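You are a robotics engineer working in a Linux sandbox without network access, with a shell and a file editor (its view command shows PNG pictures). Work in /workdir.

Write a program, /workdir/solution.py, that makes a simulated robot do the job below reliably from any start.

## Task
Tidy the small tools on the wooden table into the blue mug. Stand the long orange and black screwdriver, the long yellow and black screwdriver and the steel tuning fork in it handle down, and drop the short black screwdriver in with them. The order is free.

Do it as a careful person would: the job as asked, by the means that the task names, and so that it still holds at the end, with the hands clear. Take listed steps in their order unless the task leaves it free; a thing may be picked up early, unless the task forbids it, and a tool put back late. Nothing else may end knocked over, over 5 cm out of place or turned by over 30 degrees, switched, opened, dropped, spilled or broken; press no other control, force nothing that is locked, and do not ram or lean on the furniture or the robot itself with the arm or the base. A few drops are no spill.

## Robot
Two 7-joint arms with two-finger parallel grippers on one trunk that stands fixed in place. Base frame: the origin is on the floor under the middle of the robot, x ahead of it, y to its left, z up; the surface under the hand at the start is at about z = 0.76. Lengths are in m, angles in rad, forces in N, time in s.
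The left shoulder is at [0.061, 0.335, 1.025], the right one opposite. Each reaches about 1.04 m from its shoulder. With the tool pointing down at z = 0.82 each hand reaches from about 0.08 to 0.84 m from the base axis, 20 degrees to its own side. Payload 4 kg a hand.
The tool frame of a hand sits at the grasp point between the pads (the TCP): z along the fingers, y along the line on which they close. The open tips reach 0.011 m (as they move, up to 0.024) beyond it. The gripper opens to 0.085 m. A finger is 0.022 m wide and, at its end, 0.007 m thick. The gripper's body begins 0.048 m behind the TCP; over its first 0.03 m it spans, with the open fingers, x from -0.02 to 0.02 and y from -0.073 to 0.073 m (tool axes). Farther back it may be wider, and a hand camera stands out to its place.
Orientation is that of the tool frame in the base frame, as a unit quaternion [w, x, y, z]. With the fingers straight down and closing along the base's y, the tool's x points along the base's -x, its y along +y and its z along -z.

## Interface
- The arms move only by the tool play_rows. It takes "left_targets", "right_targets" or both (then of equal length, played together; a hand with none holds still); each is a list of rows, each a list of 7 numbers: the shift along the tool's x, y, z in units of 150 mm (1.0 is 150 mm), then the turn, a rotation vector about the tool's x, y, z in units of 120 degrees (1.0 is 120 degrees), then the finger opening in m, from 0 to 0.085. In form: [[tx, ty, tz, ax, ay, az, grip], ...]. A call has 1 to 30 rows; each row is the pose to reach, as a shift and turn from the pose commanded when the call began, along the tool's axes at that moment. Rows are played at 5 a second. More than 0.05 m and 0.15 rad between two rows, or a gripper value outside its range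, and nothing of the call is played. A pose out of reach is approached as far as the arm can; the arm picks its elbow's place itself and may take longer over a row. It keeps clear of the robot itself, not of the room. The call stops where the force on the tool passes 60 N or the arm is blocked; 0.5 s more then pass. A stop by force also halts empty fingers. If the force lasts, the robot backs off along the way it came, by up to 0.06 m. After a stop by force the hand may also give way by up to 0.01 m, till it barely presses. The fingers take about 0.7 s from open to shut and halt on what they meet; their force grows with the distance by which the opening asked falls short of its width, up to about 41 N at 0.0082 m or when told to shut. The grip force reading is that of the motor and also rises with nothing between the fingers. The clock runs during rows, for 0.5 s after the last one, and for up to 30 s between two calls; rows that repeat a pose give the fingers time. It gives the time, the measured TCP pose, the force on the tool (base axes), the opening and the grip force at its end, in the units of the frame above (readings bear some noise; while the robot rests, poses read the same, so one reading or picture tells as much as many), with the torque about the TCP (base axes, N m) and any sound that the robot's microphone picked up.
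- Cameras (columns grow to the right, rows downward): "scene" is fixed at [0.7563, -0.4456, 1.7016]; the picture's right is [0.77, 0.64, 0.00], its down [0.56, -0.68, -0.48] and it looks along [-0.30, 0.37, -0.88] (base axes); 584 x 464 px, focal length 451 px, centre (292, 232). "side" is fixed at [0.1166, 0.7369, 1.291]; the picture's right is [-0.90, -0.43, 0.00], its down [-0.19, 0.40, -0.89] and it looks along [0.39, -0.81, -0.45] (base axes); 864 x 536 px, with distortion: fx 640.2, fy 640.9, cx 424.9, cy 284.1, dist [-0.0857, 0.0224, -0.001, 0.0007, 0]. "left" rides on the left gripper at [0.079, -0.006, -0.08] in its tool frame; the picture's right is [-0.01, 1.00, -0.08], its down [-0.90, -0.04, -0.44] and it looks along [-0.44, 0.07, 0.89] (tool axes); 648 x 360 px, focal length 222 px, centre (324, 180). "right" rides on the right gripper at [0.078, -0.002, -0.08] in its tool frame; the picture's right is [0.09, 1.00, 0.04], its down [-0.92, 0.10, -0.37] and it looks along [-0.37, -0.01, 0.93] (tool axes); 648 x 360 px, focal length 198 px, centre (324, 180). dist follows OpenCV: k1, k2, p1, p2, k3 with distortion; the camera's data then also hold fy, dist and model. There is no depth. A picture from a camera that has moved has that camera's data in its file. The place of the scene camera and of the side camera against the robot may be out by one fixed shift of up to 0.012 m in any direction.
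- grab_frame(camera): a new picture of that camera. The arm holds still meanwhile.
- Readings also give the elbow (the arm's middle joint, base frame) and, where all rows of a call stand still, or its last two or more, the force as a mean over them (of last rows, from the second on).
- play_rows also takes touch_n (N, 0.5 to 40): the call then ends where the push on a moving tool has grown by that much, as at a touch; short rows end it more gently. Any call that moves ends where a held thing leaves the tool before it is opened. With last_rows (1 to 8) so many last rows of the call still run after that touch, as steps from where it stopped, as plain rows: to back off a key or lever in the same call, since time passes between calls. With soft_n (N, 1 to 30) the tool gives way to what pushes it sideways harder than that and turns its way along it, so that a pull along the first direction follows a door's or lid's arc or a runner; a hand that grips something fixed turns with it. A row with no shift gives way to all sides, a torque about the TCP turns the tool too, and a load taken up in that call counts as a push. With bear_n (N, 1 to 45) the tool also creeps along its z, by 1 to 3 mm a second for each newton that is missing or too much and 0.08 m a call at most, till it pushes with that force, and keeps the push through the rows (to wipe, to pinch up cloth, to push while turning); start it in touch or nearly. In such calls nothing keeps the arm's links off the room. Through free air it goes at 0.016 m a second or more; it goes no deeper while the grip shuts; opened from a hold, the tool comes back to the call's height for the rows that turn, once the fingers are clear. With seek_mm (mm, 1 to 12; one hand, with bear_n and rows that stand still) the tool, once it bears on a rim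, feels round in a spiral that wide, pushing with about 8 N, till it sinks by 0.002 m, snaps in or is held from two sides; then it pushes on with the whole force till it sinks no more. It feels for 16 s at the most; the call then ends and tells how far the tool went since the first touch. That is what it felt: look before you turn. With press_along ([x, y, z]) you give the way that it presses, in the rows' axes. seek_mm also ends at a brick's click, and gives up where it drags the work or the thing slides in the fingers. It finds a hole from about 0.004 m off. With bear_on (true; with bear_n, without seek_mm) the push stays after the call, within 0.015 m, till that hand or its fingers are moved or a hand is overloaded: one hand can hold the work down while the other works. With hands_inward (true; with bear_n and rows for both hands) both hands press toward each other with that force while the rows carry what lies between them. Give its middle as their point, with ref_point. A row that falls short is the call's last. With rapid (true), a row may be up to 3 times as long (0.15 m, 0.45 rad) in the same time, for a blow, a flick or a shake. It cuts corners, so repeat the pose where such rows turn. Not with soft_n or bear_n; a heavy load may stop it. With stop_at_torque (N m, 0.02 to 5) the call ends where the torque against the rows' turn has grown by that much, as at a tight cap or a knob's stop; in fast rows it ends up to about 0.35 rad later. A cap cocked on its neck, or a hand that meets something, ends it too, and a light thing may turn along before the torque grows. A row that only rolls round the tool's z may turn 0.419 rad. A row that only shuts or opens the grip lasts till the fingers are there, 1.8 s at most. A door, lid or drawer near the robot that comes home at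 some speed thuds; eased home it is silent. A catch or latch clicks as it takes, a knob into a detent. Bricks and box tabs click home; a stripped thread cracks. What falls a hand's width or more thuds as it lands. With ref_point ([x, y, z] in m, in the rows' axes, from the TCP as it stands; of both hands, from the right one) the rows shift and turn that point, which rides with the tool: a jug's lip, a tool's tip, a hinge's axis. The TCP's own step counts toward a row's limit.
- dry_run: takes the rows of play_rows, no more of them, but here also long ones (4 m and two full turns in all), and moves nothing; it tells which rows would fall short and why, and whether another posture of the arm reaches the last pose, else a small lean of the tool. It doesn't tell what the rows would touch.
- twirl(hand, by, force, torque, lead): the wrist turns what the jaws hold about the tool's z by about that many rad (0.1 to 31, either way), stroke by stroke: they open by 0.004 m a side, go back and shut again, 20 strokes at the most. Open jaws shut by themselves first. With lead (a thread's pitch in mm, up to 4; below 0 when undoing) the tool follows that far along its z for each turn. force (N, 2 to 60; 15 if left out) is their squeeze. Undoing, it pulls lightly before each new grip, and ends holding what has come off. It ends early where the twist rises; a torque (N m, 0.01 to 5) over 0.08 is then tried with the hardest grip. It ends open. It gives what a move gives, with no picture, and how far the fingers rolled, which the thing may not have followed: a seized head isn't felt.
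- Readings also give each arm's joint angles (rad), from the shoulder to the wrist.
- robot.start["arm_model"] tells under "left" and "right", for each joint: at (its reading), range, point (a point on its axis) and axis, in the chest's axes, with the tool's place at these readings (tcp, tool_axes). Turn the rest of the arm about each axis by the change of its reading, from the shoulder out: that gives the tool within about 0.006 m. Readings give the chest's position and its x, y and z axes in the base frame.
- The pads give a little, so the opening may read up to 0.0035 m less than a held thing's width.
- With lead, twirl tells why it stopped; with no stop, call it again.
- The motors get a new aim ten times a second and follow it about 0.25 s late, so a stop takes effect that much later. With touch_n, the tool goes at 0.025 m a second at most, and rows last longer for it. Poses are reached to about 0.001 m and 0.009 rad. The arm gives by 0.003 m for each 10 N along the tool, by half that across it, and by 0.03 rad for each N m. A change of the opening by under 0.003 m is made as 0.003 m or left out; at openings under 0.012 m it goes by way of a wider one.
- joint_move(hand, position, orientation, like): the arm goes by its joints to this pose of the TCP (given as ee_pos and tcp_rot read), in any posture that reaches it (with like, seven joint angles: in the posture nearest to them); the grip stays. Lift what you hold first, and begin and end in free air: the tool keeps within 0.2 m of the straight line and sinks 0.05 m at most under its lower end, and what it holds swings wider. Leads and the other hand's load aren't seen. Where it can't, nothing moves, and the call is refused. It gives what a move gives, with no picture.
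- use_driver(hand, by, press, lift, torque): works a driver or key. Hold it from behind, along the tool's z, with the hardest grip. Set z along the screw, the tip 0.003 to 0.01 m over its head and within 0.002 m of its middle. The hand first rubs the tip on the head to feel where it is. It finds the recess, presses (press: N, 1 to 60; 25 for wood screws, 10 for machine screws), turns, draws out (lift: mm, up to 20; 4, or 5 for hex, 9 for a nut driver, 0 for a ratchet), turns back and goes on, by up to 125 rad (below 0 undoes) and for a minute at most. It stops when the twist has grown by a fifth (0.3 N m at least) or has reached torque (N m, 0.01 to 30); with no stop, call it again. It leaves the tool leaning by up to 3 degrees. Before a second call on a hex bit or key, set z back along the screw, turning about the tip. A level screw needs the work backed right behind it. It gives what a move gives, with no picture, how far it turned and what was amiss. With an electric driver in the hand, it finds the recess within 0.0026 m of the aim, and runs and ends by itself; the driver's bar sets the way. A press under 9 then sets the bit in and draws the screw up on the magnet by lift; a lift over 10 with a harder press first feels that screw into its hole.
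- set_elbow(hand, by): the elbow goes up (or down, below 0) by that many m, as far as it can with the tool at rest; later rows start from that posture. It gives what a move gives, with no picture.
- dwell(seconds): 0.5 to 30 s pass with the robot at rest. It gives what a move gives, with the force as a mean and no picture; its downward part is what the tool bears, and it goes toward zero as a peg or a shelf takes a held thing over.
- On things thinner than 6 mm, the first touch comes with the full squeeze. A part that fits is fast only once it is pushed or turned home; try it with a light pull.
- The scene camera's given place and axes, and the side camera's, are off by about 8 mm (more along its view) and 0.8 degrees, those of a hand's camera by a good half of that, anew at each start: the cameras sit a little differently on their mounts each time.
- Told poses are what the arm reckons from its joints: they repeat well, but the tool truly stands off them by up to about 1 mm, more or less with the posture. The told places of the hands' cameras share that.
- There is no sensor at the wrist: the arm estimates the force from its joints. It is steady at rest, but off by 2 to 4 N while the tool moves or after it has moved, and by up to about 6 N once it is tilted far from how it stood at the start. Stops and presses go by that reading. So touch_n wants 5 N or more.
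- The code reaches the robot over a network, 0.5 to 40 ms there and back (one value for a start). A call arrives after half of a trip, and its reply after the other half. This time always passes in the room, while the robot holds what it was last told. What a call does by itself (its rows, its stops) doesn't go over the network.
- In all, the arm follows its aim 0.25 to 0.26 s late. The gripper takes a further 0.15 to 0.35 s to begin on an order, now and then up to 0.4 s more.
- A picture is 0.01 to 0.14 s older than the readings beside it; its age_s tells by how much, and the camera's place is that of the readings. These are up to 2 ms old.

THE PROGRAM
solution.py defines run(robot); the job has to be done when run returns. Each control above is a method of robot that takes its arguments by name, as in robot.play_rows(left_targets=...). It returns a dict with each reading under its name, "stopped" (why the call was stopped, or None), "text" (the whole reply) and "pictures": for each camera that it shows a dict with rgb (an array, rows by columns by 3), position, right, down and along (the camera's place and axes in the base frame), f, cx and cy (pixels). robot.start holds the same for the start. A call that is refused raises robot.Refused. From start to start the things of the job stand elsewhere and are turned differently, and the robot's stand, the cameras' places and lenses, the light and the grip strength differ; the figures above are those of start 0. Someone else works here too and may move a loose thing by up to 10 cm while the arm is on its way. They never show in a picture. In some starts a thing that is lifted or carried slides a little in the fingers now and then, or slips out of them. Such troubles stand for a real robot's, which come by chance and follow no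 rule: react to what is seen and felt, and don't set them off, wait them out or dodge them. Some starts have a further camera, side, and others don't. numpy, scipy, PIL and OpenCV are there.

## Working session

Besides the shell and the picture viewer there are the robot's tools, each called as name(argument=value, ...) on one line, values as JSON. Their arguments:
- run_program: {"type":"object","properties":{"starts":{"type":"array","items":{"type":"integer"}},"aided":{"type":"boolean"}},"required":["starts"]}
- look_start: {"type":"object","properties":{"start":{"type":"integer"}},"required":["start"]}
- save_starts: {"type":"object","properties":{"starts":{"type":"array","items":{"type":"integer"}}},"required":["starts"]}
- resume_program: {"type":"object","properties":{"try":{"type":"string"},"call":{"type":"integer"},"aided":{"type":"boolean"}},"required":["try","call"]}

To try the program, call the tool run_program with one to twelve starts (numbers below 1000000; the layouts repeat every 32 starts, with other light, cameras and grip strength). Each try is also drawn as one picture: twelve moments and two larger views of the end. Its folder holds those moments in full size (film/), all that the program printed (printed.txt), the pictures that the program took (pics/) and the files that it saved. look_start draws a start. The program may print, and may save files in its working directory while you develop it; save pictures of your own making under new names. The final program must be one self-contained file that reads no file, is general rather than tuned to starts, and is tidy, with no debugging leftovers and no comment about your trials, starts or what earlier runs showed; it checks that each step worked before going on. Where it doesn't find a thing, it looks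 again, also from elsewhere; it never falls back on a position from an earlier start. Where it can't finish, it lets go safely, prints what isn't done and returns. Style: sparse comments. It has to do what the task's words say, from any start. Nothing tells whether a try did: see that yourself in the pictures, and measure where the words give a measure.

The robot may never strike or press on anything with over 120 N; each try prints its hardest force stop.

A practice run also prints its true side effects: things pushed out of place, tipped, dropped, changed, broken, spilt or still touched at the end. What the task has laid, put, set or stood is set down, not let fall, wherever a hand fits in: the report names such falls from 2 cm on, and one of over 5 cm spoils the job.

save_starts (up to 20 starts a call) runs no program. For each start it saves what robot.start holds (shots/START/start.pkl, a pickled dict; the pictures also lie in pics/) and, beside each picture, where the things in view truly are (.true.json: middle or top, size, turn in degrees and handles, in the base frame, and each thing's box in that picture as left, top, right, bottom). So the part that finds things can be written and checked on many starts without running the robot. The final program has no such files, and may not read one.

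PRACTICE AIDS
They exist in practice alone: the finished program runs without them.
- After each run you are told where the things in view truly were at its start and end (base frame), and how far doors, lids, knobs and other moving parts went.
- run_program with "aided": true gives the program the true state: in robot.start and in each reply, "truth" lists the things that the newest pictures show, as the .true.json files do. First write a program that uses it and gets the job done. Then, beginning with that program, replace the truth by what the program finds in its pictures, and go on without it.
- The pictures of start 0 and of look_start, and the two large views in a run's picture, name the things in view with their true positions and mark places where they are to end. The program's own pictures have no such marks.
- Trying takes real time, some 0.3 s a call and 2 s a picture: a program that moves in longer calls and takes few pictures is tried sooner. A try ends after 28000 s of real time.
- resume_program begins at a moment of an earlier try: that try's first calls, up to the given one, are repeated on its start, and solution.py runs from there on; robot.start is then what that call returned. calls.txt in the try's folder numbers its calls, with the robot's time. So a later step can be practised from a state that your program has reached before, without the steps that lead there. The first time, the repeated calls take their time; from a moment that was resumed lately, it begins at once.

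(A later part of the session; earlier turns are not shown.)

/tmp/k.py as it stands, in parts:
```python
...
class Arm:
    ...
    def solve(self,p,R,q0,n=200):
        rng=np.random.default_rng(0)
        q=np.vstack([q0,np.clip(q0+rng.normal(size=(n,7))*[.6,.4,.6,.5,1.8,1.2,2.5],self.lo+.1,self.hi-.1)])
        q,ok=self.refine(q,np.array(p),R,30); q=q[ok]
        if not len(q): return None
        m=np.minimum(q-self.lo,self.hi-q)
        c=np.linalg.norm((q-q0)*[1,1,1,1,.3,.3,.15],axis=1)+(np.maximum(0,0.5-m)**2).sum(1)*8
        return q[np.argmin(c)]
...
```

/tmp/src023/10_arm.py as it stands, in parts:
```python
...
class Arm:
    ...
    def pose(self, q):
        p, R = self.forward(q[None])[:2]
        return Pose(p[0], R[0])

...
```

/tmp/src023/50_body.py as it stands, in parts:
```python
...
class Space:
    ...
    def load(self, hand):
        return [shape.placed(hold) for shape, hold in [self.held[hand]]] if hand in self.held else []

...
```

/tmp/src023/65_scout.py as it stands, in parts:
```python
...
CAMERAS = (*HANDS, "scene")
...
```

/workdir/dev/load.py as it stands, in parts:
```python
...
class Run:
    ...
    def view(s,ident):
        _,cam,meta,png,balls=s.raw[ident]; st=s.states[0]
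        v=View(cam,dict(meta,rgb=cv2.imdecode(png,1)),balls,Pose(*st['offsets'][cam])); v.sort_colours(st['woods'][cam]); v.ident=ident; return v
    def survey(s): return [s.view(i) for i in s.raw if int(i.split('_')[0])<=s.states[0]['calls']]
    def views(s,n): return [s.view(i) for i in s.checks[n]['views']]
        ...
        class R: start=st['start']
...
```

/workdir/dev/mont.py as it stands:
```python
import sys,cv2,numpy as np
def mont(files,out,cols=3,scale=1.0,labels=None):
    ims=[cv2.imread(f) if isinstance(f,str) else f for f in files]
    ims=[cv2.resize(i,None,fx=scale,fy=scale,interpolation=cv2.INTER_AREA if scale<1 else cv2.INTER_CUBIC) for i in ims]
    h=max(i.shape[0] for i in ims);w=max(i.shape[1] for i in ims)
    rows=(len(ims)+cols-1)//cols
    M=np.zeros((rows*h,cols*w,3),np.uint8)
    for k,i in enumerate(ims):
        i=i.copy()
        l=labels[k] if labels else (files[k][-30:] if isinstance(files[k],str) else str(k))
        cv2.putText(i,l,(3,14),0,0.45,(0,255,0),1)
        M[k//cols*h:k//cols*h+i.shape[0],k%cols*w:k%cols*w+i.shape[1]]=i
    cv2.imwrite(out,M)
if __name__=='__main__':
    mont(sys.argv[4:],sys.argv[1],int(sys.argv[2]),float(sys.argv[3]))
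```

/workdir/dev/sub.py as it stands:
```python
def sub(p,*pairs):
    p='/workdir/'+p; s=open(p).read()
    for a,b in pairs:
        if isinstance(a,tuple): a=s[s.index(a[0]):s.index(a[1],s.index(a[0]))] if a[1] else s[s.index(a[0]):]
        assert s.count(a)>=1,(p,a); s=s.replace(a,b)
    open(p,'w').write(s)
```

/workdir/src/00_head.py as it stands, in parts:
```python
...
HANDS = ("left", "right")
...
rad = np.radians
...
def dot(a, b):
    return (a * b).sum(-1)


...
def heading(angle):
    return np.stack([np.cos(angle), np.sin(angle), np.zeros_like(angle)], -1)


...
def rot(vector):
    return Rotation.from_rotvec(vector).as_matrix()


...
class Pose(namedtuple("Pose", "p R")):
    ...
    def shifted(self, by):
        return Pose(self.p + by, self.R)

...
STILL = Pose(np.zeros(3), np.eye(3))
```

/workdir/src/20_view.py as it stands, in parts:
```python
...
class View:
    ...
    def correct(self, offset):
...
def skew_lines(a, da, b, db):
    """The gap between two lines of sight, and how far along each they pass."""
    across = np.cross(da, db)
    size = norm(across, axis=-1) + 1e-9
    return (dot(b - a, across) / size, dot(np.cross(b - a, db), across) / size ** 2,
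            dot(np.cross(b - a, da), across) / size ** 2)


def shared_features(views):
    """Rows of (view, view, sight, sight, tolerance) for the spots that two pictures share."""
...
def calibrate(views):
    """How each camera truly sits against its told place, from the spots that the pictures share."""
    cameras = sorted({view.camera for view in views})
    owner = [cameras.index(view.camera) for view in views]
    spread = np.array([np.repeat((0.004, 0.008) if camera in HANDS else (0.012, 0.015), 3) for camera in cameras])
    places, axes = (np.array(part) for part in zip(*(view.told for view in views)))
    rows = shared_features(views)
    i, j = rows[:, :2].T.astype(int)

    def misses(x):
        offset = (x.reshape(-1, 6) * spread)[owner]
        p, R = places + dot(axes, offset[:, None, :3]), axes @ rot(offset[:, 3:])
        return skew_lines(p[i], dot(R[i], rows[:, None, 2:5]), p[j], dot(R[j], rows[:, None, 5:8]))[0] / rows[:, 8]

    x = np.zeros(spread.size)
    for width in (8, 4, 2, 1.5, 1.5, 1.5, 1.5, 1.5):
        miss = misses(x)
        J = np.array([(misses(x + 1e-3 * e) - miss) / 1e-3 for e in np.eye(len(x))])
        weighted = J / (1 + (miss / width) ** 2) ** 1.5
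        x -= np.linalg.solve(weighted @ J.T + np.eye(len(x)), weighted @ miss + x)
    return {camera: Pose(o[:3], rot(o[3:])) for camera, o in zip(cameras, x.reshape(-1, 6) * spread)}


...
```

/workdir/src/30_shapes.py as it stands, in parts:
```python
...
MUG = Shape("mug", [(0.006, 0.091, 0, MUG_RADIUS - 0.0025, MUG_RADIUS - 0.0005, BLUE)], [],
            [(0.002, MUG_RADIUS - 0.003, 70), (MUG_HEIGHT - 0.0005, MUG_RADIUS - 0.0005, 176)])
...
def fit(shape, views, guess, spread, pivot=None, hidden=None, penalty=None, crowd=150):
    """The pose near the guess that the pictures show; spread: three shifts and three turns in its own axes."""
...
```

View /tmp/m.png

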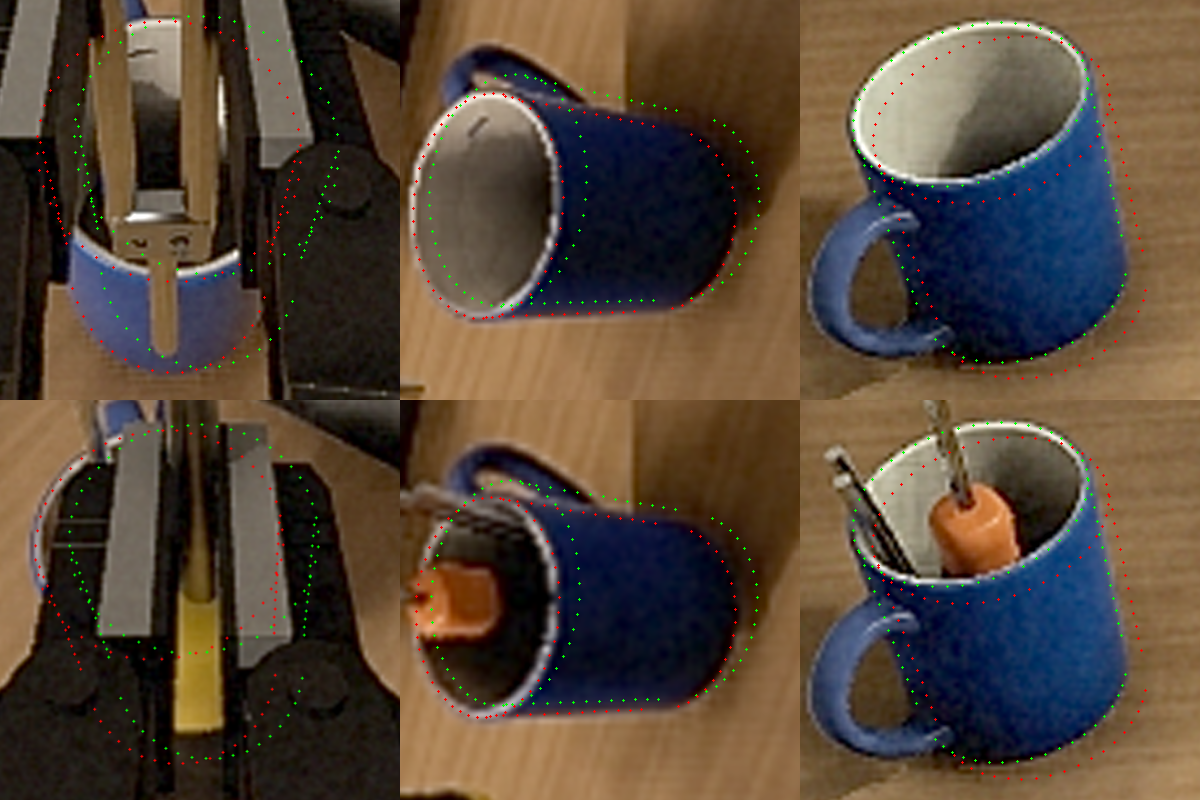

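```bash
cd /workdir && cat > dev/t_cal.py <<'E'
exec(open('/workdir/dev/load.py').read())
import os
def tm(T):
    t=T['mug']; return np.array(t['centre'])*[1,1,0]-0.0178*heading(rad(t['yaw']))+Z*t['foot_top_z'][0]
for name in sys.argv[1:] or sorted(os.listdir('runs')):
    r=Run(name)
    if not r.states or 'truth' not in r.states[0] or not r.states[0]['truth'] or not r.raw: continue
    st=r.states[0]; V=r.survey(); rows=shared_features(V); m=tm(st['truth'])
    i,j=rows[:,:2].T.astype(int); p=np.array([v.pose.p for v in V]); R=np.array([v.pose.R for v in V])
    miss=skew_lines(p[i], dot(R[i], rows[:, None, 2:5]), p[j], dot(R[j], rows[:, None, 5:8]))[0] / rows[:, 8]
    cam=np.array([v.camera for v in V]); sc=(cam[i]=='scene')|(cam[j]=='scene')
    out=[name,'dz %.1f'%(1000*(st['table']['z']-m[2])),'mug',((st['mug']-m)*1000).round(1)[:2],'matches',len(rows),(abs(miss)<2).sum(),'scene',sc.sum(),(abs(miss[sc])<2).sum()]
    for c in CAMERAS:
        f=fit(MUG,[v for v in V if v.camera==c],STILL.shifted(m),[.006,.006,0.0001,0,0,0]); out+=['|',c,((f.pose.p-m)*1000).round(1)[:2],'%.2f'%f.quality]
    print(*out,flush=True)
E
python3 dev/t_cal.py
```

```text
018_start0 dz -0.9 mug [ 1.4 -0.8] matches 2277 1670 scene 388 281 | left [-0.3  0.3] 0.79 | right [ 0.5 -0.3] 0.90 | scene [ 2.2 -1.6] 0.92
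018_start1 dz 0.3 mug [-0.4  0.3] matches 2054 1217 scene 497 276 | left [0.1 0.1] 0.92 | right [-0.7  0.4] 0.92 | scene [-0.9  0.9] 1.15
018_start13 dz 0.1 mug [0.3 0.7] matches 1900 1244 scene 456 295 | left [0.2 0.3] 0.97 | right [0.7 1.5] 0.94 | scene [ 0.7 -0.2] 0.99
019_start0 dz -0.7 mug [ 0.8 -0.5] matches 2361 1752 scene 423 298 | left [-0.   0.2] 0.78 | right [ 0.4 -0.6] 0.90 | scene [ 2.  -2.2] 0.91
019_start13 dz 0.0 mug [0.1 0.7] matches 1979 1290 scene 461 288 | left [-0.   0.3] 0.96 | right [0.6 1.4] 0.94 | scene [ 0.4 -0.5] 0.99
019_start2 dz 0.5 mug [-0.9  0.1] matches 2006 1252 scene 505 254 | left [ 0.1 -0.1] 0.91 | right [0.6 1.1] 0.85 | scene [-1. -1.] 1.09
020_start0 dz -0.8 mug [ 0.8 -0.6] matches 2285 1724 scene 401 287 | left [-0. -0.] 0.79 | right [ 0.4 -0.1] 0.90 | scene [ 1.9 -2.5] 0.91
020_start13 dz 0.1 mug [0.3 0.8] matches 1882 1234 scene 420 265 | left [0.2 0.2] 0.96 | right [0.8 1.5] 0.95 | scene [0.5 0.4] 0.99
020_start2 dz 0.5 mug [-0.6  0.4] matches 2162 1380 scene 529 295 | left [ 0.7 -0.5] 0.92 | right [0.8 1.1] 0.85 | scene [-0.7 -0.4] 1.09
021_start1 dz 0.4 mug [-0.4  0.5] matches 1999 1214 scene 473 274 | left [0.1 0.2] 0.92 | right [-0.2  0.8] 0.91 | scene [0.6 1.4] 1.15
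021_start3 dz 0.1 mug [-0.6  0.7] matches 1529 905 scene 416 217 | left [-0.4  0.8] 0.93 | right [-0.9  0.7] 0.92 | scene [-4.   0.1] 1.04
021_start4 dz -0.7 mug [ 0.5 -1.1] matches 1531 957 scene 369 189 | left [ 0.1 -0.3] 0.91 | right [ 0.8 -1.7] 0.81 | scene [-0.8 -2.7] 1.03
021_start5 dz 1.0 mug [-0.4  2.1] matches 2051 1375 scene 490 305 | left [-2.2  2.1] 1.11 | right [2.4 2.7] 0.91 | scene [-0.4  2.6] 0.96
022_start6 dz 0.6 mug [-1.1 -0.7] matches 2030 1134 scene 560 292 | left [-0.7 -1. ] 0.89 | right [-1.5  1.2] 0.92 | scene [-2.2 -0. ] 1.00
022_start9 dz -0.5 mug [ 0.7 -1.3] matches 2320 1597 scene 499 347 | left [ 0.6 -0.9] 0.87 | right [ 0.7 -1.1] 0.94 | scene [ 0.9 -3.4] 0.90
023_start10 dz -0.5 mug [ 0.2 -0. ] matches 1968 1263 scene 528 334 | left [-0.2  0.1] 0.98 | right [ 0.3 -0.1] 0.95 | scene [ 0.9 -1.5] 0.96
023_start11 dz 0.5 mug [0.5 0.1] matches 1395 704 scene 401 109 | left [0.8 0. ] 0.86 | right [0.7 1.5] 0.92 | scene [-3.3 -9.5] 1.02
023_start14 dz -0.1 mug [-1.4 -0.5] matches 1592 1007 scene 452 265 | left [ 0.1 -0.1] 0.97 | right [0.5 1.7] 0.90 | scene [-1.8  1.1] 1.04
023_start15 dz 0.5 mug [-0.5  0.9] matches 1914 1048 scene 427 140 | left [-0.5  0.3] 1.02 | right [0.  0.7] 0.89 | scene [-8.4 10.4] 1.01
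023_start16 dz 0.1 mug [-0.4  1. ] matches 1714 1078 scene 348 200 | left [0.  1.2] 0.85 | right [0.8 0.8] 0.80 | scene [-0.6  0.7] 1.03
023_start18 dz -0.3 mug [ 2.4 -1.7] matches 3431 2799 scene 482 350 | left [ 2.8 -1.4] 0.88 | right [-0. -1.] 0.92 | scene [ 2.9 -3.2] 0.90
023_start19 dz -0.2 mug [ 0.  -0.4] matches 1806 1110 scene 427 193 | left [ 0.5 -0.9] 0.86 | right [ 0.3 -0.3] 0.97 | scene [-0.5  0.4] 1.05
023_start5 dz 0.9 mug [-1.8  1.8] matches 2071 1407 scene 461 269 | left [-2.6  2.1] 1.08 | right [2.3 2.4] 0.89 | scene [-1.9  2.3] 1.00
023_start7 dz 0.5 mug [-0.7 -1.2] matches 1648 922 scene 409 167 | left [-0.8 -1. ] 0.85 | right [-0.  -1.1] 1.01 | scene [-1.5 -4.1] 0.95
023_start8 dz -0.1 mug [0.8 0.5] matches 1482 806 scene 323 79 | left [0.8 0.5] 0.89 | right [1.1 1.4] 0.91 | scene [ 6.9 -8.2] 0.89
```

```bash
cd /workdir && cat > /tmp/a.py <<'E'
exec(open('/workdir/dev/load.py').read())
def tm(T):
    t=T['mug']; return np.array(t['centre'])*[1,1,0]-0.0178*heading(rad(t['yaw']))+Z*t['foot_top_z'][0]
for name in sys.argv[1:]:
    r=Run(name); views=r.survey(); m=tm(r.states[0]['truth'])
    cameras = sorted({view.camera for view in views})
    owner = [cameras.index(view.camera) for view in views]
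    spread = np.array([np.repeat((0.004, 0.008) if camera in HANDS else (0.012, 0.015), 3) for camera in cameras])
    places, axes = (np.array(part) for part in zip(*(view.told for view in views)))
    rows = shared_features(views)
    i, j = rows[:, :2].T.astype(int)
    cam=np.array([v.camera for v in views]); sc=(cam[i]=='scene')|(cam[j]=='scene')
    def misses(x):
        offset = (x.reshape(-1, 6) * spread)[owner]
        p, R = places + dot(axes, offset[:, None, :3]), axes @ rot(offset[:, 3:])
        return skew_lines(p[i], dot(R[i], rows[:, None, 2:5]), p[j], dot(R[j], rows[:, None, 5:8]))[0] / rows[:, 8]
    print(name,np.median(rows[sc,8]),np.percentile(abs(misses(np.zeros(18))[sc]),[25,50,75]))
    for ws in [(8, 4, 2, 1.5, 1.5, 1.5, 1.5, 1.5),[8,4,2]+[1.5]*30,np.geomspace(40,1.5,25)]:
        x = np.zeros(spread.size)
        for width in ws:
            miss = misses(x)
            J = np.array([(misses(x + 1e-3 * e) - miss) / 1e-3 for e in np.eye(len(x))])
            weighted = J / (1 + (miss / width) ** 2) ** 1.5
            x -= np.linalg.solve(weighted @ J.T + np.eye(len(x)), weighted @ miss + x)
        o=(x.reshape(-1,6)*spread)[2]; v=views[2]; v.correct(Pose(o[:3],rot(o[3:])))
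        f=fit(MUG,[v],STILL.shifted(m),[.006,.006,0.0001,0,0,0])
        print('  ',(abs(miss[sc])<2).sum(),(abs(miss[~sc])<2).sum(),o*1000,((f.pose.p-m)*1000).round(1)[:2])
E
python3 /tmp/a.py 023_start8 023_start11 023_start15 023_start7 023_start19 021_start3 023_start5
```

```text
023_start8 0.0011842591192705951 [ 6.422 13.024 19.093]
   78 729 [ 6.363  0.934 -8.365  0.025  7.809 11.54 ] [ 7.  -8.6]
   139 731 [ 13.408   0.484 -17.042  -1.614   5.99    4.213] [ 3.7 -1. ]
   140 731 [ 13.677   0.379 -16.944  -1.691   5.782   4.051] [ 3.7 -1. ]
023_start11 0.001044105261162846 [ 6.354 16.328 27.188]
   113 598 [  8.252 -11.101   9.904  11.148   3.032 -12.232] [-0.9 -4.3]
   240 599 [  2.82  -14.819  10.679  10.383   7.266 -16.924] [-0.1 -0.4]
   241 598 [  2.915 -14.946  10.823  10.245   7.151 -17.022] [-0.1 -0.5]
023_start15 0.0010235764295879165 [ 6.318 15.611 26.185]
   132 909 [ -5.953 -14.324  21.407  10.852  -8.794   6.628] [-8.4  9.6]
   222 911 [-11.388  -8.191  -0.042  25.027  -8.542   3.208] [-0.7  1.5]
   223 911 [-11.469  -8.359   0.062  24.89   -8.445   3.05 ] [-0.8  1.5]
023_start7 0.0009500589472653037 [ 6.836 14.167 21.584]
   155 754 [  4.436   3.015  12.888  10.969   7.758 -11.314] [-2.2 -3.9]
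   195 757 [  1.329  -3.318   5.56    7.022  11.412 -21.62 ] [-1.1 -1.7]
   199 759 [  0.849  -2.896   6.759   7.153  11.905 -22.182] [-1.6 -1.2]
023_start19 0.0009561594804676879 [ 2.851  6.971 13.178]
   193 919 [-2.983  5.067  5.821 -6.45  -2.573 -5.467] [-0.5  0.3]
   193 920 [-2.93   3.624  4.527 -7.871 -2.581 -5.335] [-0.1  0.1]
   193 920 [-3.101  5.023  5.978 -6.505 -2.496 -5.516] [-0.5  0.3]
021_start3 0.000997003264234876 [10.103 19.276 24.784]
   199 687 [ -0.072   7.39   24.556   0.758 -19.154   6.262] [-3.8  0.4]
   257 687 [ -8.238  -1.498   9.67   -4.856 -14.318   3.084] [-0.2  0.9]
   257 687 [ -8.018  -1.416   9.811  -4.809 -14.471   3.198] [-0.2  1. ]
023_start5 0.0017116785776701224 [ 8.944 13.5   17.759]
   267 1138 [11.785 -5.193 10.642  4.067  6.108 -7.223] [-1.9  2.2]
   281 1136 [13.357 -6.508  6.725  3.62   5.74  -7.368] [0.5 2.4]
   284 1146 [13.118 -6.728  6.593  3.526  5.775 -7.923] [0.4 2.7]
```

```bash
cd /workdir && python3 - <<'E'
exec(open('/workdir/dev/sub.py').read())
sub('src/20_view.py',('in (8, 4, 2, 1.5, 1.5, 1.5, 1.5, 1.5):','in 1.5 + np.geomspace(40, 0.02, 40):'))
E
grep -v -E 'route|lying|DETOUR|candid' runs/023_start18/log.txt | awk -F'[][ ]' '$2>=155 && $2<=402' | cut -c1-190
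```

```text
[158 250s] #31 held orange q 0.81 seen 1.24 d [ 0 -1 -1] [0 0 0] H [ 1  0 49]
[158 250s] #32 mug mug q 0.72 seen 0.71 d [0 0 0] [0 0 0] ERR [ 0.8 -1.8 -0.3]
[158 250s]   leeway orange screwdriver [3]
[161 260s] down [ 0.0001 -0.0002 -0.0017] [1.7, -0.5, -2.2] 0.0061
[161 260s]   TRUE mug [0. 0. 0.] 0 | cros [ 5 14 53] [  2  17 109] 92 | tuni [25  0 68] 81
[168 267s]   TRUE mug [0. 0. 0.] 0 | cros [ 4 13 52] [  1  13 109] 93 | tuni [26  0 68] 81
[168 267s] #33 mug mug q 0.69 seen 1.36 d [0 0 1] [0 0 0] ERR [ 0.6 -2.1  0.2]
[168 267s] #34 standing orange q 0.78 seen 1.23 d [2 1 1] [-2  0  0] H [ 1 -1 47] AT [[4, 14, 21], [5, 14, 95]]
[168 267s] #35 standing tuning q 0.74 seen 0.82 d [ 1 -4  1] [-3 -1  0] ERR [-1.3  0.6  2. ] AT [[18, 4, 26], [29, 2, 99]]
[168 267s]   leeway yellow screwdriver [10, -2]
[168 267s] PICK yellow screwdriver right 0.49 [-0.9848 -0.1736  0.    ]
[183 300s] width 0.0339 [0.0004 0.0007 0.0004]
[185 303s]   leeway yellow screwdriver [10, -2]
[185 303s] LAY yellow screwdriver [ 0.7399 -0.1399  0.7681]
[191 318s]   leeway yellow screwdriver [10, -2]
[191 318s] PICK yellow screwdriver right 1.59 [-0.9848 -0.1736  0.    ]
[201 330s] width 0.0061 [-0.0004 -0.0006  0.0005]
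[203 333s]   leeway yellow screwdriver [10, -2]
[203 333s] PUT yellow screwdriver
[214 360s] #42 held yellow q 0.78 seen 1.29 d [-2  0 -3] [0 1 0] H [-2  0 47]
[214 360s] #43 mug mug q 0.81 seen 0.69 d [1 1 0] [0 0 0] ERR [ 1.8 -1.6 -0.6]
[214 360s] #44 standing orange q 0.49 seen 0.77 d [-2  2  0] [1 1 0] H [ 2 -3 47] AT [[5, 12, 21], [4, 13, 95]]
[214 360s] #45 standing tuning q 0.81 seen 0.56 d [-6 -3  0] [-1  2 14] ERR [2.2 2.2 1.1] AT [[22, 5, 25], [31, 2, 98]]
[214 360s]   leeway yellow screwdriver [17, -4]
[218 363s] #46 held yellow q 0.84 seen 1.21 d [-4  0 -1] [0 1 0] H [ 2  0 48]
[218 363s] #47 mug mug q 0.82 seen 0.64 d [-1  3  0] [0 0 0] ERR [ 0.6  1.1 -0.2]
[218 363s]   leeway yellow screwdriver [18, -6]
[220 372s] down [0.0003 0.0004 0.0217] [-0.7, -4.8, -1.6] 0.0061
[222 375s] down [-0.0025 -0.0013  0.0193] [-1.3, -4.8, -5.8] 0.0061
[224 377s] down [0.0014 0.0005 0.0136] [-0.2, -5.2, -5.4] 0.0061
[226 380s] down [0.0003 0.0016 0.0139] [0.3, -6.7, -4.0] 0.0061
[228 382s] down [ 0.0014 -0.0015  0.0138] [-1.2, -4.5, -4.9] 0.0061
[230 385s] down [-0.0042 -0.0005  0.0091] [-1.1, -5.4, -4.5] 0.0061
[231 388s]   TRUE mug [-6.  2. -7.] 8 | cros [ 9 16 62] [ 12  21 118] 85 | flat [  2 -18  73] [ 21 -22 130] 73 | tuni [31 -4 75] 76
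[238 396s]   TRUE mug [-12.  -0.   0.] 0 | cros [ 5 17 52] [  2  19 109] 93 | flat [ -2 -18  55] [ 10 -23 113] 83 | tuni [24 -7 67] 77
[238 396s] #48 mug mug q 0.76 seen 1.17 d [-11  -1  -1] [0 0 0] ERR [ 2.5 -0.4 -1. ]
[241 396s] #49 search mug q 0.72 seen 1.29 d [0 0 0] [0 0 0] ERR [ 1.8 -1.1 -0.7]
[241 396s] SETBACK the mug is not where it was
[241 396s]   leeway short screwdriver [26, -8, -8]
[241 396s] PICK short screwdriver right 1.03 [-0.9945  0.      0.1045]
[255 432s] width 0.0358 [0.0002 0.0006 0.0004]
[257 435s]   leeway short screwdriver [26, -8, -8]
[257 435s] PUT short screwdriver
[260 441s] STOPPED joint_move stopped (right hand): the held thing left the tool; the commanded pose [(0.0851, 0.1, [0.2999, 0.3706, 1.1543]), (0.0, 23.2, [0.5579, 0.0067, 0.942])]
[260 441s] SOUND heard: thud
[260 441s] SETBACK stopped (right hand): the held thing left the tool; the commanded pose is now the measured one
[260 441s]   leeway short screwdriver [26, -8, -8]
[260 441s] SETBACK the short screwdriver slipped out of the fingers
[260 441s]   leeway short screwdriver [26, -8, -8]
[263 441s] #53 search short  q 0.77 seen 0.89 d [0 0 0] [0 0 0] H [ 0 -2 20]
[263 441s]   leeway short screwdriver [26, -8, -8]
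[263 441s] PICK short screwdriver left 0.82 [-0.9613  0.      0.2756]
[278 477s] width 0.0355 [-0.0005 -0.0003  0.0008]
[280 479s] STOPPED play_rows stopped in row 1 (left hand): the held thing left the tool; the comman [(0.0, 22.2, [0.5197, 0.0604, 0.8257]), (0.0851, 0.1, [0.2999, -0.3699, 1.1551])]
[280 479s] SETBACK stopped in row 1 (left hand): the held thing left the tool; the commanded pose is now the measured one
[280 479s]   leeway short screwdriver [26, -8, -8]
[280 479s] SETBACK the short screwdriver slipped out of the fingers
[280 479s]   leeway short screwdriver [26, -8, -8]
[283 479s] #57 search short  q 0.90 seen 0.62 d [0 0 0] [0 0 0] H [ 0  1 20]
[283 479s]   leeway short screwdriver [26, -8, -8]
[283 479s] PICK short screwdriver right 0.98 [-0.9613  0.      0.2756]
[302 527s] width 0.0358 [ 0.0005 -0.0004  0.0001]
[304 530s]   leeway short screwdriver [26, -8, -8]
[304 530s] PUT short screwdriver
[315 552s] #61 held short  q 0.57 seen 1.77 d [1 0 1] [0 1 0] H [ 0  0 19]
[315 552s] #62 mug mug q 0.78 seen 0.75 d [-1  2  0] [0 0 0] ERR [ 0.3  0.6 -0.8]
[315 552s] #63 standing yellow q 0.71 seen 0.79 d [-5  0 -7] [-2  5  0] H [ 0  0 47] AT [[-11, -15, 25], [9, -21, 96]]
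[315 552s] #64 standing orange q 0.63 seen 0.77 d [20 22  3] [-19  -4 121] H [-26  24  45] AT [[-10, -16, 24], [9, -21, 95]]
[315 552s] #65 standing tuning q 0.60 seen 0.70 d [-4  0 -1] [-1  3 -2] ERR [4.1 6.4 0.6] AT [[26, 0, 23], [30, -3, 97]]
[315 552s]   leeway short screwdriver [25, 2, 0]
[319 557s] #66 held short  q 0.45 seen 1.69 d [1 0 0] [ 0 -1  0] H [ 1  1 19]
[319 557s] #67 mug mug q 0.79 seen 0.75 d [ 0  0 -1] [0 0 0] ERR [ 0.5  0.5 -1.2]
[319 557s]   leeway short screwdriver [25, 2, 0]
[321 564s] down [0.0005 0.0004 0.0129] [-0.5, -5.8, -2.2] 0.0352
[323 566s] down [-0.0016 -0.0006  0.01  ] [-2.0, -4.8, -1.9] 0.0352
[325 569s] down [0.002  0.0001 0.0131] [-1.2, -4.0, -3.9] 0.0352
[327 571s] down [-0.0004  0.002   0.0122] [-2.0, -4.3, -3.7] 0.0352
[329 574s] down [ 0.0008 -0.0015  0.0118] [-0.9, -4.7, -3.7] 0.0352
[331 576s] down [-0.0038 -0.0011 -0.0024] [-1.2, -5.5, -3.6] 0.0352
[331 576s]   TRUE mug [-12.   0.   0.] 0 | cros [ 6 17 52] [  3  19 109] 92 | flat [ -2 -17  55] [ 10 -23 113] 82 | tuni [23 -7 67] 77 | stub [-18   8 122] [-14   8  96] 82
[338 584s]   TRUE mug [-12.   0.   0.] 0 | cros [ 6 17 53] [  4  19 109] 92 | flat [ -2 -17  55] [ 10 -23 113] 82 | tuni [23 -7 67] 77 | stub [-19   3  88] [-16   8  63] 88
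[338 584s] #68 mug mug q 0.78 seen 1.17 d [ 1 -2  0] [0 0 0] ERR [ 1.1 -2.3 -0.5]
[338 584s] #69 standing short  q 0.58 seen 0.61 d [ 3 -5  3] [ 4 -3  0] H [-1  2 21] AT [[-21, 4, 93], [-17, -1, 20]]
[338 584s] #70 standing yellow q 0.74 seen 0.89 d [-4  1 -1] [1 2 0] H [ 3 -2 48] AT [[-7, -14, 24], [10, -19, 95]]
[338 584s] #71 standing orange q 0.82 seen 0.76 d [1 1 1] [ 1 -1  0] H [-27  24  45] AT [[-8, -14, 24], [10, -19, 96]]
[338 584s] #72 standing tuning q 0.60 seen 0.81 d [-3  1 -1] [-2  1  0] ERR [ 7.2  3.2 -1.1] AT [[28, 1, 21], [31, -6, 95]]
[345 606s] end
```

```bash
cd /workdir && grep -v -E 'route|lying|DETOUR|candid|leeway|mug mug' runs/023_start14/log.txt | awk -F'[][ ]' '($2>=170 && $2<=182) || $2>=240' | cut -c1-170; echo;  grep -v -E 'route|lying|DETOUR|candid|leeway|mug mug' runs/023_start11/log.txt | awk -F'[][ ]' '$2>=205' | cut -c1-170
```

```text
[170 289s]   TRUE mug [ 0. -1.  0.] 0 | cros [ 5 16 52] [  3  20 108] 93 | flat [  2 -17  54] [  9 -16 114] 82 | tuni [27  1 68] 81
[177 296s]   TRUE mug [ 0. -1.  0.] 0 | cros [ 5 16 52] [  3  20 108] 93 | flat [  3 -17  54] [ 12 -17 114] 81 | tuni [27  1 68] 81
[177 296s] #39 standing yellow q 0.87 seen 1.05 d [-3  0  1] [0 0 0] H [ 2  1 47] AT [[-2, -17, 24], [13, -17, 96]]
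[177 296s] #40 standing orange q 0.67 seen 1.12 d [1 0 0] [ 1 -1  0] H [ 0  0 47] AT [[4, 15, 21], [5, 16, 95]]
[177 296s] #41 standing tuning q 0.68 seen 0.57 d [-1  3 -2] [0 1 8] ERR [ 2.3  3.1 -2.8] AT [[28, 3, 20], [32, 1, 94]]
[177 296s] PICK short screwdriver left 0.95 [-0.9945  0.      0.1045]
[247 393s] #55 held short  q 0.79 seen 1.36 d [1 0 0] [ 0 -1  0] H [-1 -1 21]
[247 393s] #57 standing yellow q 0.87 seen 0.53 d [ 0 -3  0] [-1 -1  0] H [ 2  4 46] AT [[-1, -14, 24], [14, -15, 97]]
[247 393s] #58 standing orange q 0.71 seen 0.42 d [3 2 0] [ 1 -1  0] H [-2 -1 46] AT [[3, 13, 22], [6, 16, 96]]
[247 393s] #59 standing tuning q 0.68 seen 0.12 d [-2 -1  1] [ -1   2 -11] ERR [ 2.3  3.2 -1.5] AT [[30, 4, 22], [32, -1, 96]]
[251 395s] #60 held short  q 0.67 seen 1.39 d [-3  1  1] [0 3 0] H [ 1 -1 21]
[253 401s] down [-0.0001 -0.0008 -0.0021] [-1.4, 0.0, -1.2] 0.0365
[253 401s]   TRUE mug [ 0. -1.  0.] 0 | cros [ 5 16 52] [  3  20 108] 93 | flat [  3 -17  54] [ 12 -17 114] 81 | tuni [27  1 68] 81 | stub [-19  -2 121] [-14  -2  96] 81
[260 407s]   TRUE mug [ 0. -1.  0.] 0 | cros [ 5 16 52] [  3  20 108] 93 | flat [  3 -16  54] [ 14 -15 114] 80 | tuni [26  2 68] 81 | stub [-19  -5  85] [-17   3  60] 87
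[260 407s] #63 standing short  q 0.53 seen 0.54 d [ -1  -5 -16] [1 0 0] H [ 3  2 43] AT [[-17, -8, 112], [-17, -9, 38]]
[260 407s] #64 standing yellow q 0.87 seen 0.65 d [-1  1  0] [ 1 -1  0] H [ 3  3 46] AT [[-1, -15, 24], [15, -15, 96]]
[260 407s] #65 standing orange q 0.76 seen 0.53 d [-1 -4  0] [-1  0  0] H [-1  2 46] AT [[2, 17, 22], [5, 18, 96]]
[260 407s] #66 standing tuning q 0.72 seen 0.24 d [1 2 6] [ 0 -1 -1] ERR [4.7 1.1 4.2] AT [[28, 2, 27], [32, -3, 101]]
[260 407s] STRAIGHTEN yellow screwdriver
[270 432s] REFUSED joint_move it found no way there; nothing moved
[274 437s] #68 standing short  q 0.50 seen 0.75 d [2 2 2] [3 1 0] H [ 0  3 41] AT [[-19, -7, 110], [-20, -12, 37]]
[274 437s] #69 standing yellow q 0.70 seen 0.83 d [-1 -1  1] [-1  1  0] H [ 3  3 45] AT [[-1, -14, 25], [14, -15, 97]]
[274 437s] #70 standing orange q 0.74 seen 0.51 d [-1  1  0] [0 0 0] H [ 0  2 46] AT [[3, 16, 22], [5, 18, 96]]
[274 437s] #71 standing tuning q 0.73 seen 0.29 d [ 1 -2  0] [ 1 -1 -5] ERR [3.3 3.3 4.4] AT [[28, 4, 28], [31, 0, 101]]
[277 443s] width 0.006 [ 0.0002 -0.0003 -0.0004]
[278 445s]   TRUE mug [-1. -2. -1.] 2 | cros [ 5 16 54] [  1  19 110] 94 | flat [  3 -16  56] [ 12 -18 116] 82 | tuni [26  1 70] 82 | stub [-20  -4  86] [-17   2  61] 86
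[285 453s]   TRUE mug [ 0. -1.  0.] 0 | cros [ 5 16 52] [  2  19 108] 93 | flat [  4 -17  54] [ 14 -15 114] 80 | tuni [27  0 68] 81 | stub [-19  -2  83] [-17   3  58] 87
[285 453s] #73 standing short  q 0.49 seen 0.62 d [2 3 2] [ 0 -1  0] H [-1  2 41] AT [[-20, -4, 108], [-20, -9, 35]]
[285 453s] #74 standing yellow q 0.67 seen 0.73 d [-3  1 -1] [1 0 0] H [ 5  2 46] AT [[2, -12, 24], [14, -15, 97]]
[285 453s] #75 standing orange q 0.63 seen 0.44 d [3 1 0] [ 1 -1  0] H [-2  2 46] AT [[1, 16, 22], [4, 19, 96]]
[285 453s] #76 standing tuning q 0.72 seen 0.24 d [-2  2 -1] [ 0  1 -1] ERR [3.7 3.2 3.4] AT [[29, 3, 27], [32, -1, 100]]
[285 453s] STRAIGHTEN orange screwdriver
[298 479s] #78 standing short  q 0.53 seen 0.66 d [-1 -2  3] [ 1 -2  0] H [ 2  5 38] AT [[-17, -6, 105], [-15, -12, 31]]
[298 479s] #79 standing yellow q 0.81 seen 0.66 d [8 1 0] [ 0 -5  0] H [ 1  1 46] AT [[-2, -16, 25], [15, -16, 97]]
[298 479s] #80 standing orange q 0.65 seen 0.76 d [-5 -2  1] [-2  2  0] H [ 1  2 46] AT [[6, 18, 23], [6, 19, 97]]
[298 479s] #81 standing tuning q 0.70 seen 0.34 d [ 0  3 -1] [3 2 4] ERR [1.7 2.3 2.3] AT [[29, 1, 25], [30, 1, 99]]
[301 486s] width 0.006 [ 0.0008 -0.0013 -0.0001]
[302 487s]   TRUE mug [ 2.  0. -1.] 2 | cros [ 5 16 54] [  6  18 111] 90 | flat [  4 -17  56] [ 15 -17 115] 78 | tuni [27 -1 69] 79 | stub [-18  -3  85] [-17   3  60] 89
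[309 494s]   TRUE mug [-0.  0.  0.] 0 | cros [ 6 15 52] [  7  19 109] 91 | flat [  4 -17  54] [ 14 -17 114] 80 | tuni [27  0 68] 81 | stub [-19  -2  83] [-17   2  58] 87
[309 494s] #83 standing short  q 0.54 seen 0.56 d [1 1 0] [ 0 -1  0] H [ 2  5 38] AT [[-19, -6, 105], [-15, -12, 32]]
[309 494s] #84 standing yellow q 0.78 seen 0.59 d [-1 -1  0] [0 0 0] H [ 1  0 46] AT [[-3, -16, 25], [14, -16, 97]]
[309 494s] #85 standing orange q 0.76 seen 0.62 d [ 2  0 -2] [1 0 0] H [-1  3 46] AT [[3, 18, 22], [8, 18, 96]]
[309 494s] #86 standing tuning q 0.65 seen 0.33 d [-2  3  0] [1 1 0] ERR [3.3 0.6 2.6] AT [[30, -3, 26], [29, -1, 100]]
[309 494s] STRAIGHTEN yellow screwdriver
[318 517s] REFUSED joint_move it found no way there; nothing moved
[322 521s] #88 standing short  q 0.47 seen 0.73 d [-1  2 -2] [0 3 0] H [ 0  3 40] AT [[-19, -4, 108], [-19, -9, 34]]
[322 521s] #89 standing yellow q 0.71 seen 0.84 d [-2  0  0] [0 1 0] H [ 3  1 46] AT [[-1, -15, 25], [15, -15, 97]]
[322 521s] #90 standing orange q 0.64 seen 0.56 d [-2  0  0] [0 1 0] H [ 1  3 46] AT [[6, 18, 22], [9, 17, 96]]
[322 521s] #91 standing tuning q 0.70 seen 0.23 d [-1  2 -3] [-2 -1 -5] ERR [ 7.  -2.  -0.3] AT [[32, -5, 23], [33, -6, 97]]
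[325 528s] width 0.006 [ 0.0003  0.0006 -0.0004]
[326 529s]   TRUE mug [-1. -2.  0.] 0 | cros [ 6 16 52] [  6  19 109] 92 | flat [  4 -17  55] [ 10 -17 115] 83 | tuni [26 -1 68] 81 | stub [-20  -1  83] [-16   3  58] 86
[333 536s]   TRUE mug [-1. -2.  0.] 0 | cros [ 6 16 52] [  5  19 108] 92 | flat [  5 -17  54] [ 12 -17 114] 83 | tuni [26 -2 68] 81 | stub [-19  -2  80] [-18   2  54] 87
[333 536s] #93 standing short  q 0.64 seen 0.51 d [12  4  2] [ 11 -27  31] H [11  7 40] AT [[-22, -4, 107], [6, -32, 44]]
[333 536s] #94 standing yellow q 0.78 seen 0.67 d [ 0  0 -1] [ 0 -1  0] H [ 1  2 46] AT [[0, -15, 25], [14, -16, 97]]
[333 536s] #95 standing orange q 0.71 seen 0.52 d [1 1 0] [0 2 0] H [ 0  2 46] AT [[7, 17, 23], [9, 16, 97]]
[333 536s] #96 standing tuning q 0.76 seen 0.23 d [3 2 3] [-1  0 -4] ERR [ 6.1 -1.7  2.9] AT [[31, -7, 26], [32, -9, 100]]
[344 568s] end

[208 374s] #48 held short  q 0.65 seen 1.33 d [-3  0  3] [0 4 0] H [ 1  1 19]
[210 381s] down [-0.0003 -0.0003 -0.0023] [-1.0, 2.5, -2.0] 0.0357
[210 381s]   TRUE mug [ 1. -1.  0.] 0 | cros [ 6 17 52] [  2  20 109] 93 | flat [  4 -17  54] [ 11 -18 114] 84 | tuni [27  3 68] 82 | stub [-17   0 123] [-20   0  98] 85
[217 388s]   TRUE mug [ 1. -1.  0.] 0 | cros [ 6 17 52] [  2  20 109] 93 | flat [  4 -17  55] [ 11 -18 114] 84 | tuni [27  3 68] 82 | stub [-19  -2  83] [-24   0  57] 79
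[217 388s] #51 standing short  q 0.36 seen 0.84 d [ -1  -4 -16] [-1 -2  0] H [ 5  2 46] AT [[-15, -4, 112], [-13, -2, 38]]
[217 388s] SETBACK the short screwdriver is not where it was put
[220 388s] #52 search short  q 0.61 seen 0.96 d [0 0 0] [0 0 0] H [-1  7 44]
[220 388s] STRAIGHTEN orange screwdriver
[230 414s] #54 standing short  q 0.48 seen 1.20 d [-2  2  5] [-2  4  0] H [-1  5 38] AT [[-19, -10, 103], [-6, 17, 36]]
[230 414s] #55 standing yellow q 0.75 seen 1.01 d [1 1 0] [0 0 0] H [ 1  0 47] AT [[0, -15, 24], [12, -16, 97]]
[230 414s] #56 standing orange q 0.67 seen 1.05 d [0 0 1] [1 0 0] H [ 0 -2 46] AT [[5, 14, 22], [6, 20, 96]]
[230 414s] #57 standing tuning q 0.78 seen 0.55 d [-2 -2 -1] [-1  1  5] ERR [-2.2 -0.1 -1.5] AT [[20, 7, 21], [28, 5, 95]]
[233 422s] width 0.006 [-0.0001  0.0009 -0.0001]
[234 424s]   TRUE mug [ 1. -1.  0.] 0 | cros [ 8 15 53] [  9  17 109] 88 | flat [  4 -17  55] [ 11 -17 114] 83 | tuni [28  2 68] 84 | stub [-18  -2  81] [-24   0  56] 79
[241 431s]   TRUE mug [ 1. -1.  0.] 0 | cros [ 6 15 53] [  5  17 109] 90 | flat [  4 -17  55] [ 11 -17 114] 83 | tuni [28  2 68] 84 | stub [-19  -2  81] [-24   0  56] 79
[241 431s] #59 standing short  q 0.75 seen 0.66 d [-9  6 14] [ 8 13  0] H [ 2  2 27] AT [[-19, -1, 92], [4, 9, 22]]
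[241 431s] #60 standing yellow q 0.76 seen 1.09 d [-1  2  1] [1 0 0] H [ 1 -1 46] AT [[1, -17, 24], [13, -17, 97]]
[241 431s] #61 standing orange q 0.73 seen 0.96 d [-1 -1 -1] [0 3 0] H [ 0 -1 46] AT [[5, 14, 22], [9, 17, 96]]
[241 431s] #62 standing tuning q 0.78 seen 0.44 d [-3  2  1] [ 0  2 -6] ERR [-1.4 -0.3 -1.1] AT [[24, 5, 21], [29, 3, 95]]
[247 449s] end
```

```bash
cd /workdir && for r in runs/021_start{1,3,4} runs/023_start{5,7,11,14,15,16,19}; do echo $r; grep TRUE $r/log.txt | sed -n '4,8p' | cut -d' ' -f6- | tr -s ' ' ; done
```

```text
runs/021_start1
mug [0. 0. 0.] 0 | cros [ 5 14 52] [ 2 14 108] 93 | tuni [27 0 68] 83
mug [-0. -1. 0.] 0 | cros [ 7 15 52] [ 3 16 109] 94 | flat [ 3 -18 55] [ 16 -17 113] 99 | tuni [28 0 68] 83
mug [-0. -1. 0.] 0 | cros [ 7 15 52] [ 2 15 109] 93 | flat [ 3 -18 55] [ 16 -17 113] 99 | tuni [28 0 68] 83
mug [-0. -1. 0.] 0 | cros [ 7 15 52] [ 2 15 109] 93 | flat [ 3 -18 55] [ 16 -17 113] 99 | tuni [28 0 68] 83 | stub [-18 -1 124] [-20 -2 98] 85
mug [-0. -1. 0.] 0 | cros [ 7 15 52] [ 4 16 109] 93 | flat [ 4 -18 55] [ 17 -18 113] 100 | tuni [28 -1 68] 83 | stub [-19 0 83] [-23 4 58] 79
runs/021_start3
mug [0. 0. 0.] 0 | cros [ 5 15 53] [ 1 16 109] 93 | tuni [26 1 68] 80
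mug [-1. 0. 0.] 0 | cros [ 8 16 53] [ 5 17 109] 91 | flat [ -7 -14 55] [ -1 -14 115] 84 | tuni [27 1 68] 82
mug [-1. 0. 0.] 0 | cros [ 7 16 53] [ 3 17 109] 93 | flat [ -1 -16 55] [ 13 -19 113] 76 | tuni [27 1 68] 82
mug [-1. 0. 0.] 0 | cros [ 7 16 53] [ 3 17 109] 93 | flat [ -1 -16 55] [ 13 -19 113] 76 | tuni [27 1 68] 82 | stub [-17 -2 122] [-21 -2 97] 84
mug [-1. 0. 0.] 0 | cros [ 7 16 53] [ 3 17 109] 93 | flat [ -1 -16 55] [ 13 -19 113] 76 | tuni [27 1 68] 82 | stub [-19 -1 94] [-25 1 69] 77
runs/021_start4
mug [0. 0. 0.] 0 | cros [ 6 14 52] [ 2 14 108] 93 | tuni [27 1 68] 81
mug [0. 0. 0.] 0 | cros [ 6 17 52] [ 3 19 109] 93 | flat [ 2 -16 54] [ 10 -19 114] 82 | tuni [27 1 68] 81
mug [0. 0. 0.] 0 | cros [ 6 17 52] [ 3 20 109] 93 | flat [ 3 -16 54] [ 13 -18 114] 80 | tuni [27 1 68] 81
mug [0. 0. 0.] 0 | cros [ 6 17 52] [ 3 20 109] 93 | flat [ 3 -16 54] [ 13 -18 114] 80 | tuni [27 1 68] 81 | stub [-15 0 121] [-18 0 95] 84
mug [0. 0. 0.] 0 | cros [ 6 16 52] [ 3 18 109] 93 | flat [ 3 -16 54] [ 13 -18 114] 80 | tuni [27 1 68] 81 | stub [-18 -3 87] [-24 2 63] 77
runs/023_start5
mug [-1. 0. 0.] 0 | cros [ 5 15 53] [ 3 12 109] 93 | tuni [27 0 68] 81
mug [-1. 0. 0.] 0 | cros [10 16 53] [ 13 13 109] 92 | flat [ -6 -11 55] [ 10 -20 112] 82 | tuni [26 -2 68] 84
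mug [-1. 0. 0.] 0 | cros [10 17 53] [ 11 14 109] 92 | flat [ -5 -12 54] [ 12 -22 111] 81 | tuni [26 1 69] 86
mug [-1. 0. 0.] 0 | cros [10 17 53] [ 11 14 109] 92 | flat [ -5 -12 54] [ 12 -22 111] 81 | tuni [26 1 69] 86 | stub [-14 8 122] [-18 8 96] 82
mug [-1. 0. 0.] 0 | cros [11 14 53] [ 15 8 109] 94 | flat [ -5 -12 54] [ 11 -23 111] 83 | tuni [27 -5 69] 84 | stub [-18 6 94] [-20 13 70] 80
runs/023_start7
mug [0. 0. 0.] 0 | cros [ 8 15 52] [ 4 17 108] 93 | tuni [27 -1 68] 81
mug [-0. -1. 0.] 0 | cros [ 8 15 52] [ 4 16 108] 93 | flat [ 2 -17 54] [ 11 -20 114] 81 | tuni [27 -1 68] 81
mug [-0. -1. 0.] 0 | cros [ 8 15 52] [ 4 16 108] 93 | flat [ 2 -17 54] [ 11 -19 114] 81 | tuni [27 -1 68] 81
mug [-0. -1. 0.] 0 | cros [ 8 15 52] [ 4 16 108] 93 | flat [ 2 -17 54] [ 11 -19 114] 81 | tuni [27 -1 68] 81 | stub [-14 -2 122] [-17 -3 96] 85
mug [-0. -1. 0.] 0 | cros [ 8 16 52] [ 4 16 108] 93 | flat [ 3 -16 54] [ 13 -18 114] 80 | tuni [27 -1 68] 81 | stub [-18 -3 86] [-24 1 61] 75
runs/023_start11
mug [0. 0. 0.] 0 | cros [ 5 12 52] [ 2 13 109] 93 | tuni [27 3 68] 83
mug [ 1. -1. 0.] 0 | cros [ 6 17 52] [ 2 20 109] 93 | flat [ 4 -16 56] [ 9 -16 116] 84 | tuni [27 3 68] 82
mug [ 1. -1. 0.] 0 | cros [ 6 17 52] [ 2 20 109] 93 | flat [ 4 -17 54] [ 11 -18 114] 84 | tuni [27 3 68] 82
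mug [ 1. -1. 0.] 0 | cros [ 6 17 52] [ 2 20 109] 93 | flat [ 4 -17 54] [ 11 -18 114] 84 | tuni [27 3 68] 82 | stub [-17 0 123] [-20 0 98] 85
mug [ 1. -1. 0.] 0 | cros [ 6 17 52] [ 2 20 109] 93 | flat [ 4 -17 55] [ 11 -18 114] 84 | tuni [27 3 68] 82 | stub [-19 -2 83] [-24 0 57] 79
runs/023_start14
mug [ 0. -0. 0.] 0 | cros [ 4 15 52] [ 1 16 108] 93 | tuni [27 0 68] 81
mug [ 0. -1. 0.] 0 | cros [ 5 16 52] [ 3 20 108] 93 | flat [ 2 -17 54] [ 9 -16 114] 82 | tuni [27 1 68] 81
mug [ 0. -1. 0.] 0 | cros [ 5 16 52] [ 3 20 108] 93 | flat [ 3 -17 54] [ 12 -17 114] 81 | tuni [27 1 68] 81
mug [ 0. -1. 0.] 0 | cros [ 5 16 52] [ 3 20 108] 93 | flat [ 3 -17 54] [ 12 -17 114] 81 | tuni [27 1 68] 81 | stub [-19 -2 121] [-14 -2 96] 81
mug [ 0. -1. 0.] 0 | cros [ 5 16 52] [ 3 20 108] 93 | flat [ 3 -16 54] [ 14 -15 114] 80 | tuni [26 2 68] 81 | stub [-19 -5 85] [-17 3 60] 87
runs/023_start15
mug [0. 0. 0.] 0 | cros [-8 9 52] [-22 2 106] 91 | tuni [26 1 68] 81
mug [0. 0. 0.] 0 | cros [ 6 16 55] [ 9 15 111] 92 | tuni [27 -1 68] 82
mug [0. 0. 0.] 0 | cros [ 4 14 52] [ 6 10 109] 93 | tuni [27 -1 68] 82
mug [0. 0. 0.] 0 | cros [ 4 15 52] [ 6 12 109] 93 | flat [ 3 -17 55] [ 12 -18 114] 82 | tuni [26 -1 68] 82
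mug [0. 0. 0.] 0 | cros [ 4 15 52] [ 6 12 109] 93 | flat [ 4 -16 55] [ 14 -17 114] 80 | tuni [26 -1 68] 82
runs/023_start16
mug [0. 1. 0.] 0 | cros [ 3 16 52] [ 0 17 108] 93 | tuni [26 -1 68] 80
mug [-0. 0. 0.] 0 | cros [ 5 15 52] [ 1 16 108] 93 | flat [ 3 -17 54] [ 11 -17 114] 82 | tuni [26 -3 68] 80
mug [-0. 0. 0.] 0 | cros [ 5 15 52] [ 1 16 108] 93 | flat [ 4 -18 54] [ 12 -18 114] 81 | tuni [26 -3 68] 80
mug [-0. 0. 0.] 0 | cros [ 5 16 52] [ 2 17 109] 93 | flat [ 4 -17 54] [ 12 -18 114] 81 | tuni [26 -3 68] 80 | stub [-15 -3 122] [-19 -3 96] 82
mug [-0. 0. 0.] 0 | cros [ 5 16 52] [ 1 18 108] 93 | flat [ 4 -17 54] [ 14 -17 114] 80 | tuni [25 -2 68] 80 | stub [-19 -6 85] [-23 -1 60] 82
runs/023_start19
mug [0. 0. 0.] 0 | cros [ 3 13 52] [ -1 14 108] 93 | tuni [27 1 68] 81
mug [0. 0. 0.] 0 | cros [ 4 17 52] [ 0 21 109] 93 | flat [ 1 -16 54] [ 10 -17 114] 82 | tuni [27 0 68] 81
mug [0. 0. 0.] 0 | cros [ 4 17 52] [ 0 21 109] 93 | flat [ 3 -16 54] [ 16 -15 113] 78 | tuni [27 0 68] 81
mug [0. 0. 0.] 0 | cros [ 4 17 52] [ 0 21 109] 93 | flat [ 3 -16 54] [ 16 -15 113] 78 | tuni [27 0 68] 81 | stub [-17 -1 124] [-20 -2 98] 85
mug [0. 0. 0.] 0 | cros [ 4 17 52] [ 0 21 109] 93 | flat [ 3 -16 54] [ 16 -15 113] 77 | tuni [27 0 68] 81 | stub [-18 -4 85] [-25 -1 60] 75
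```

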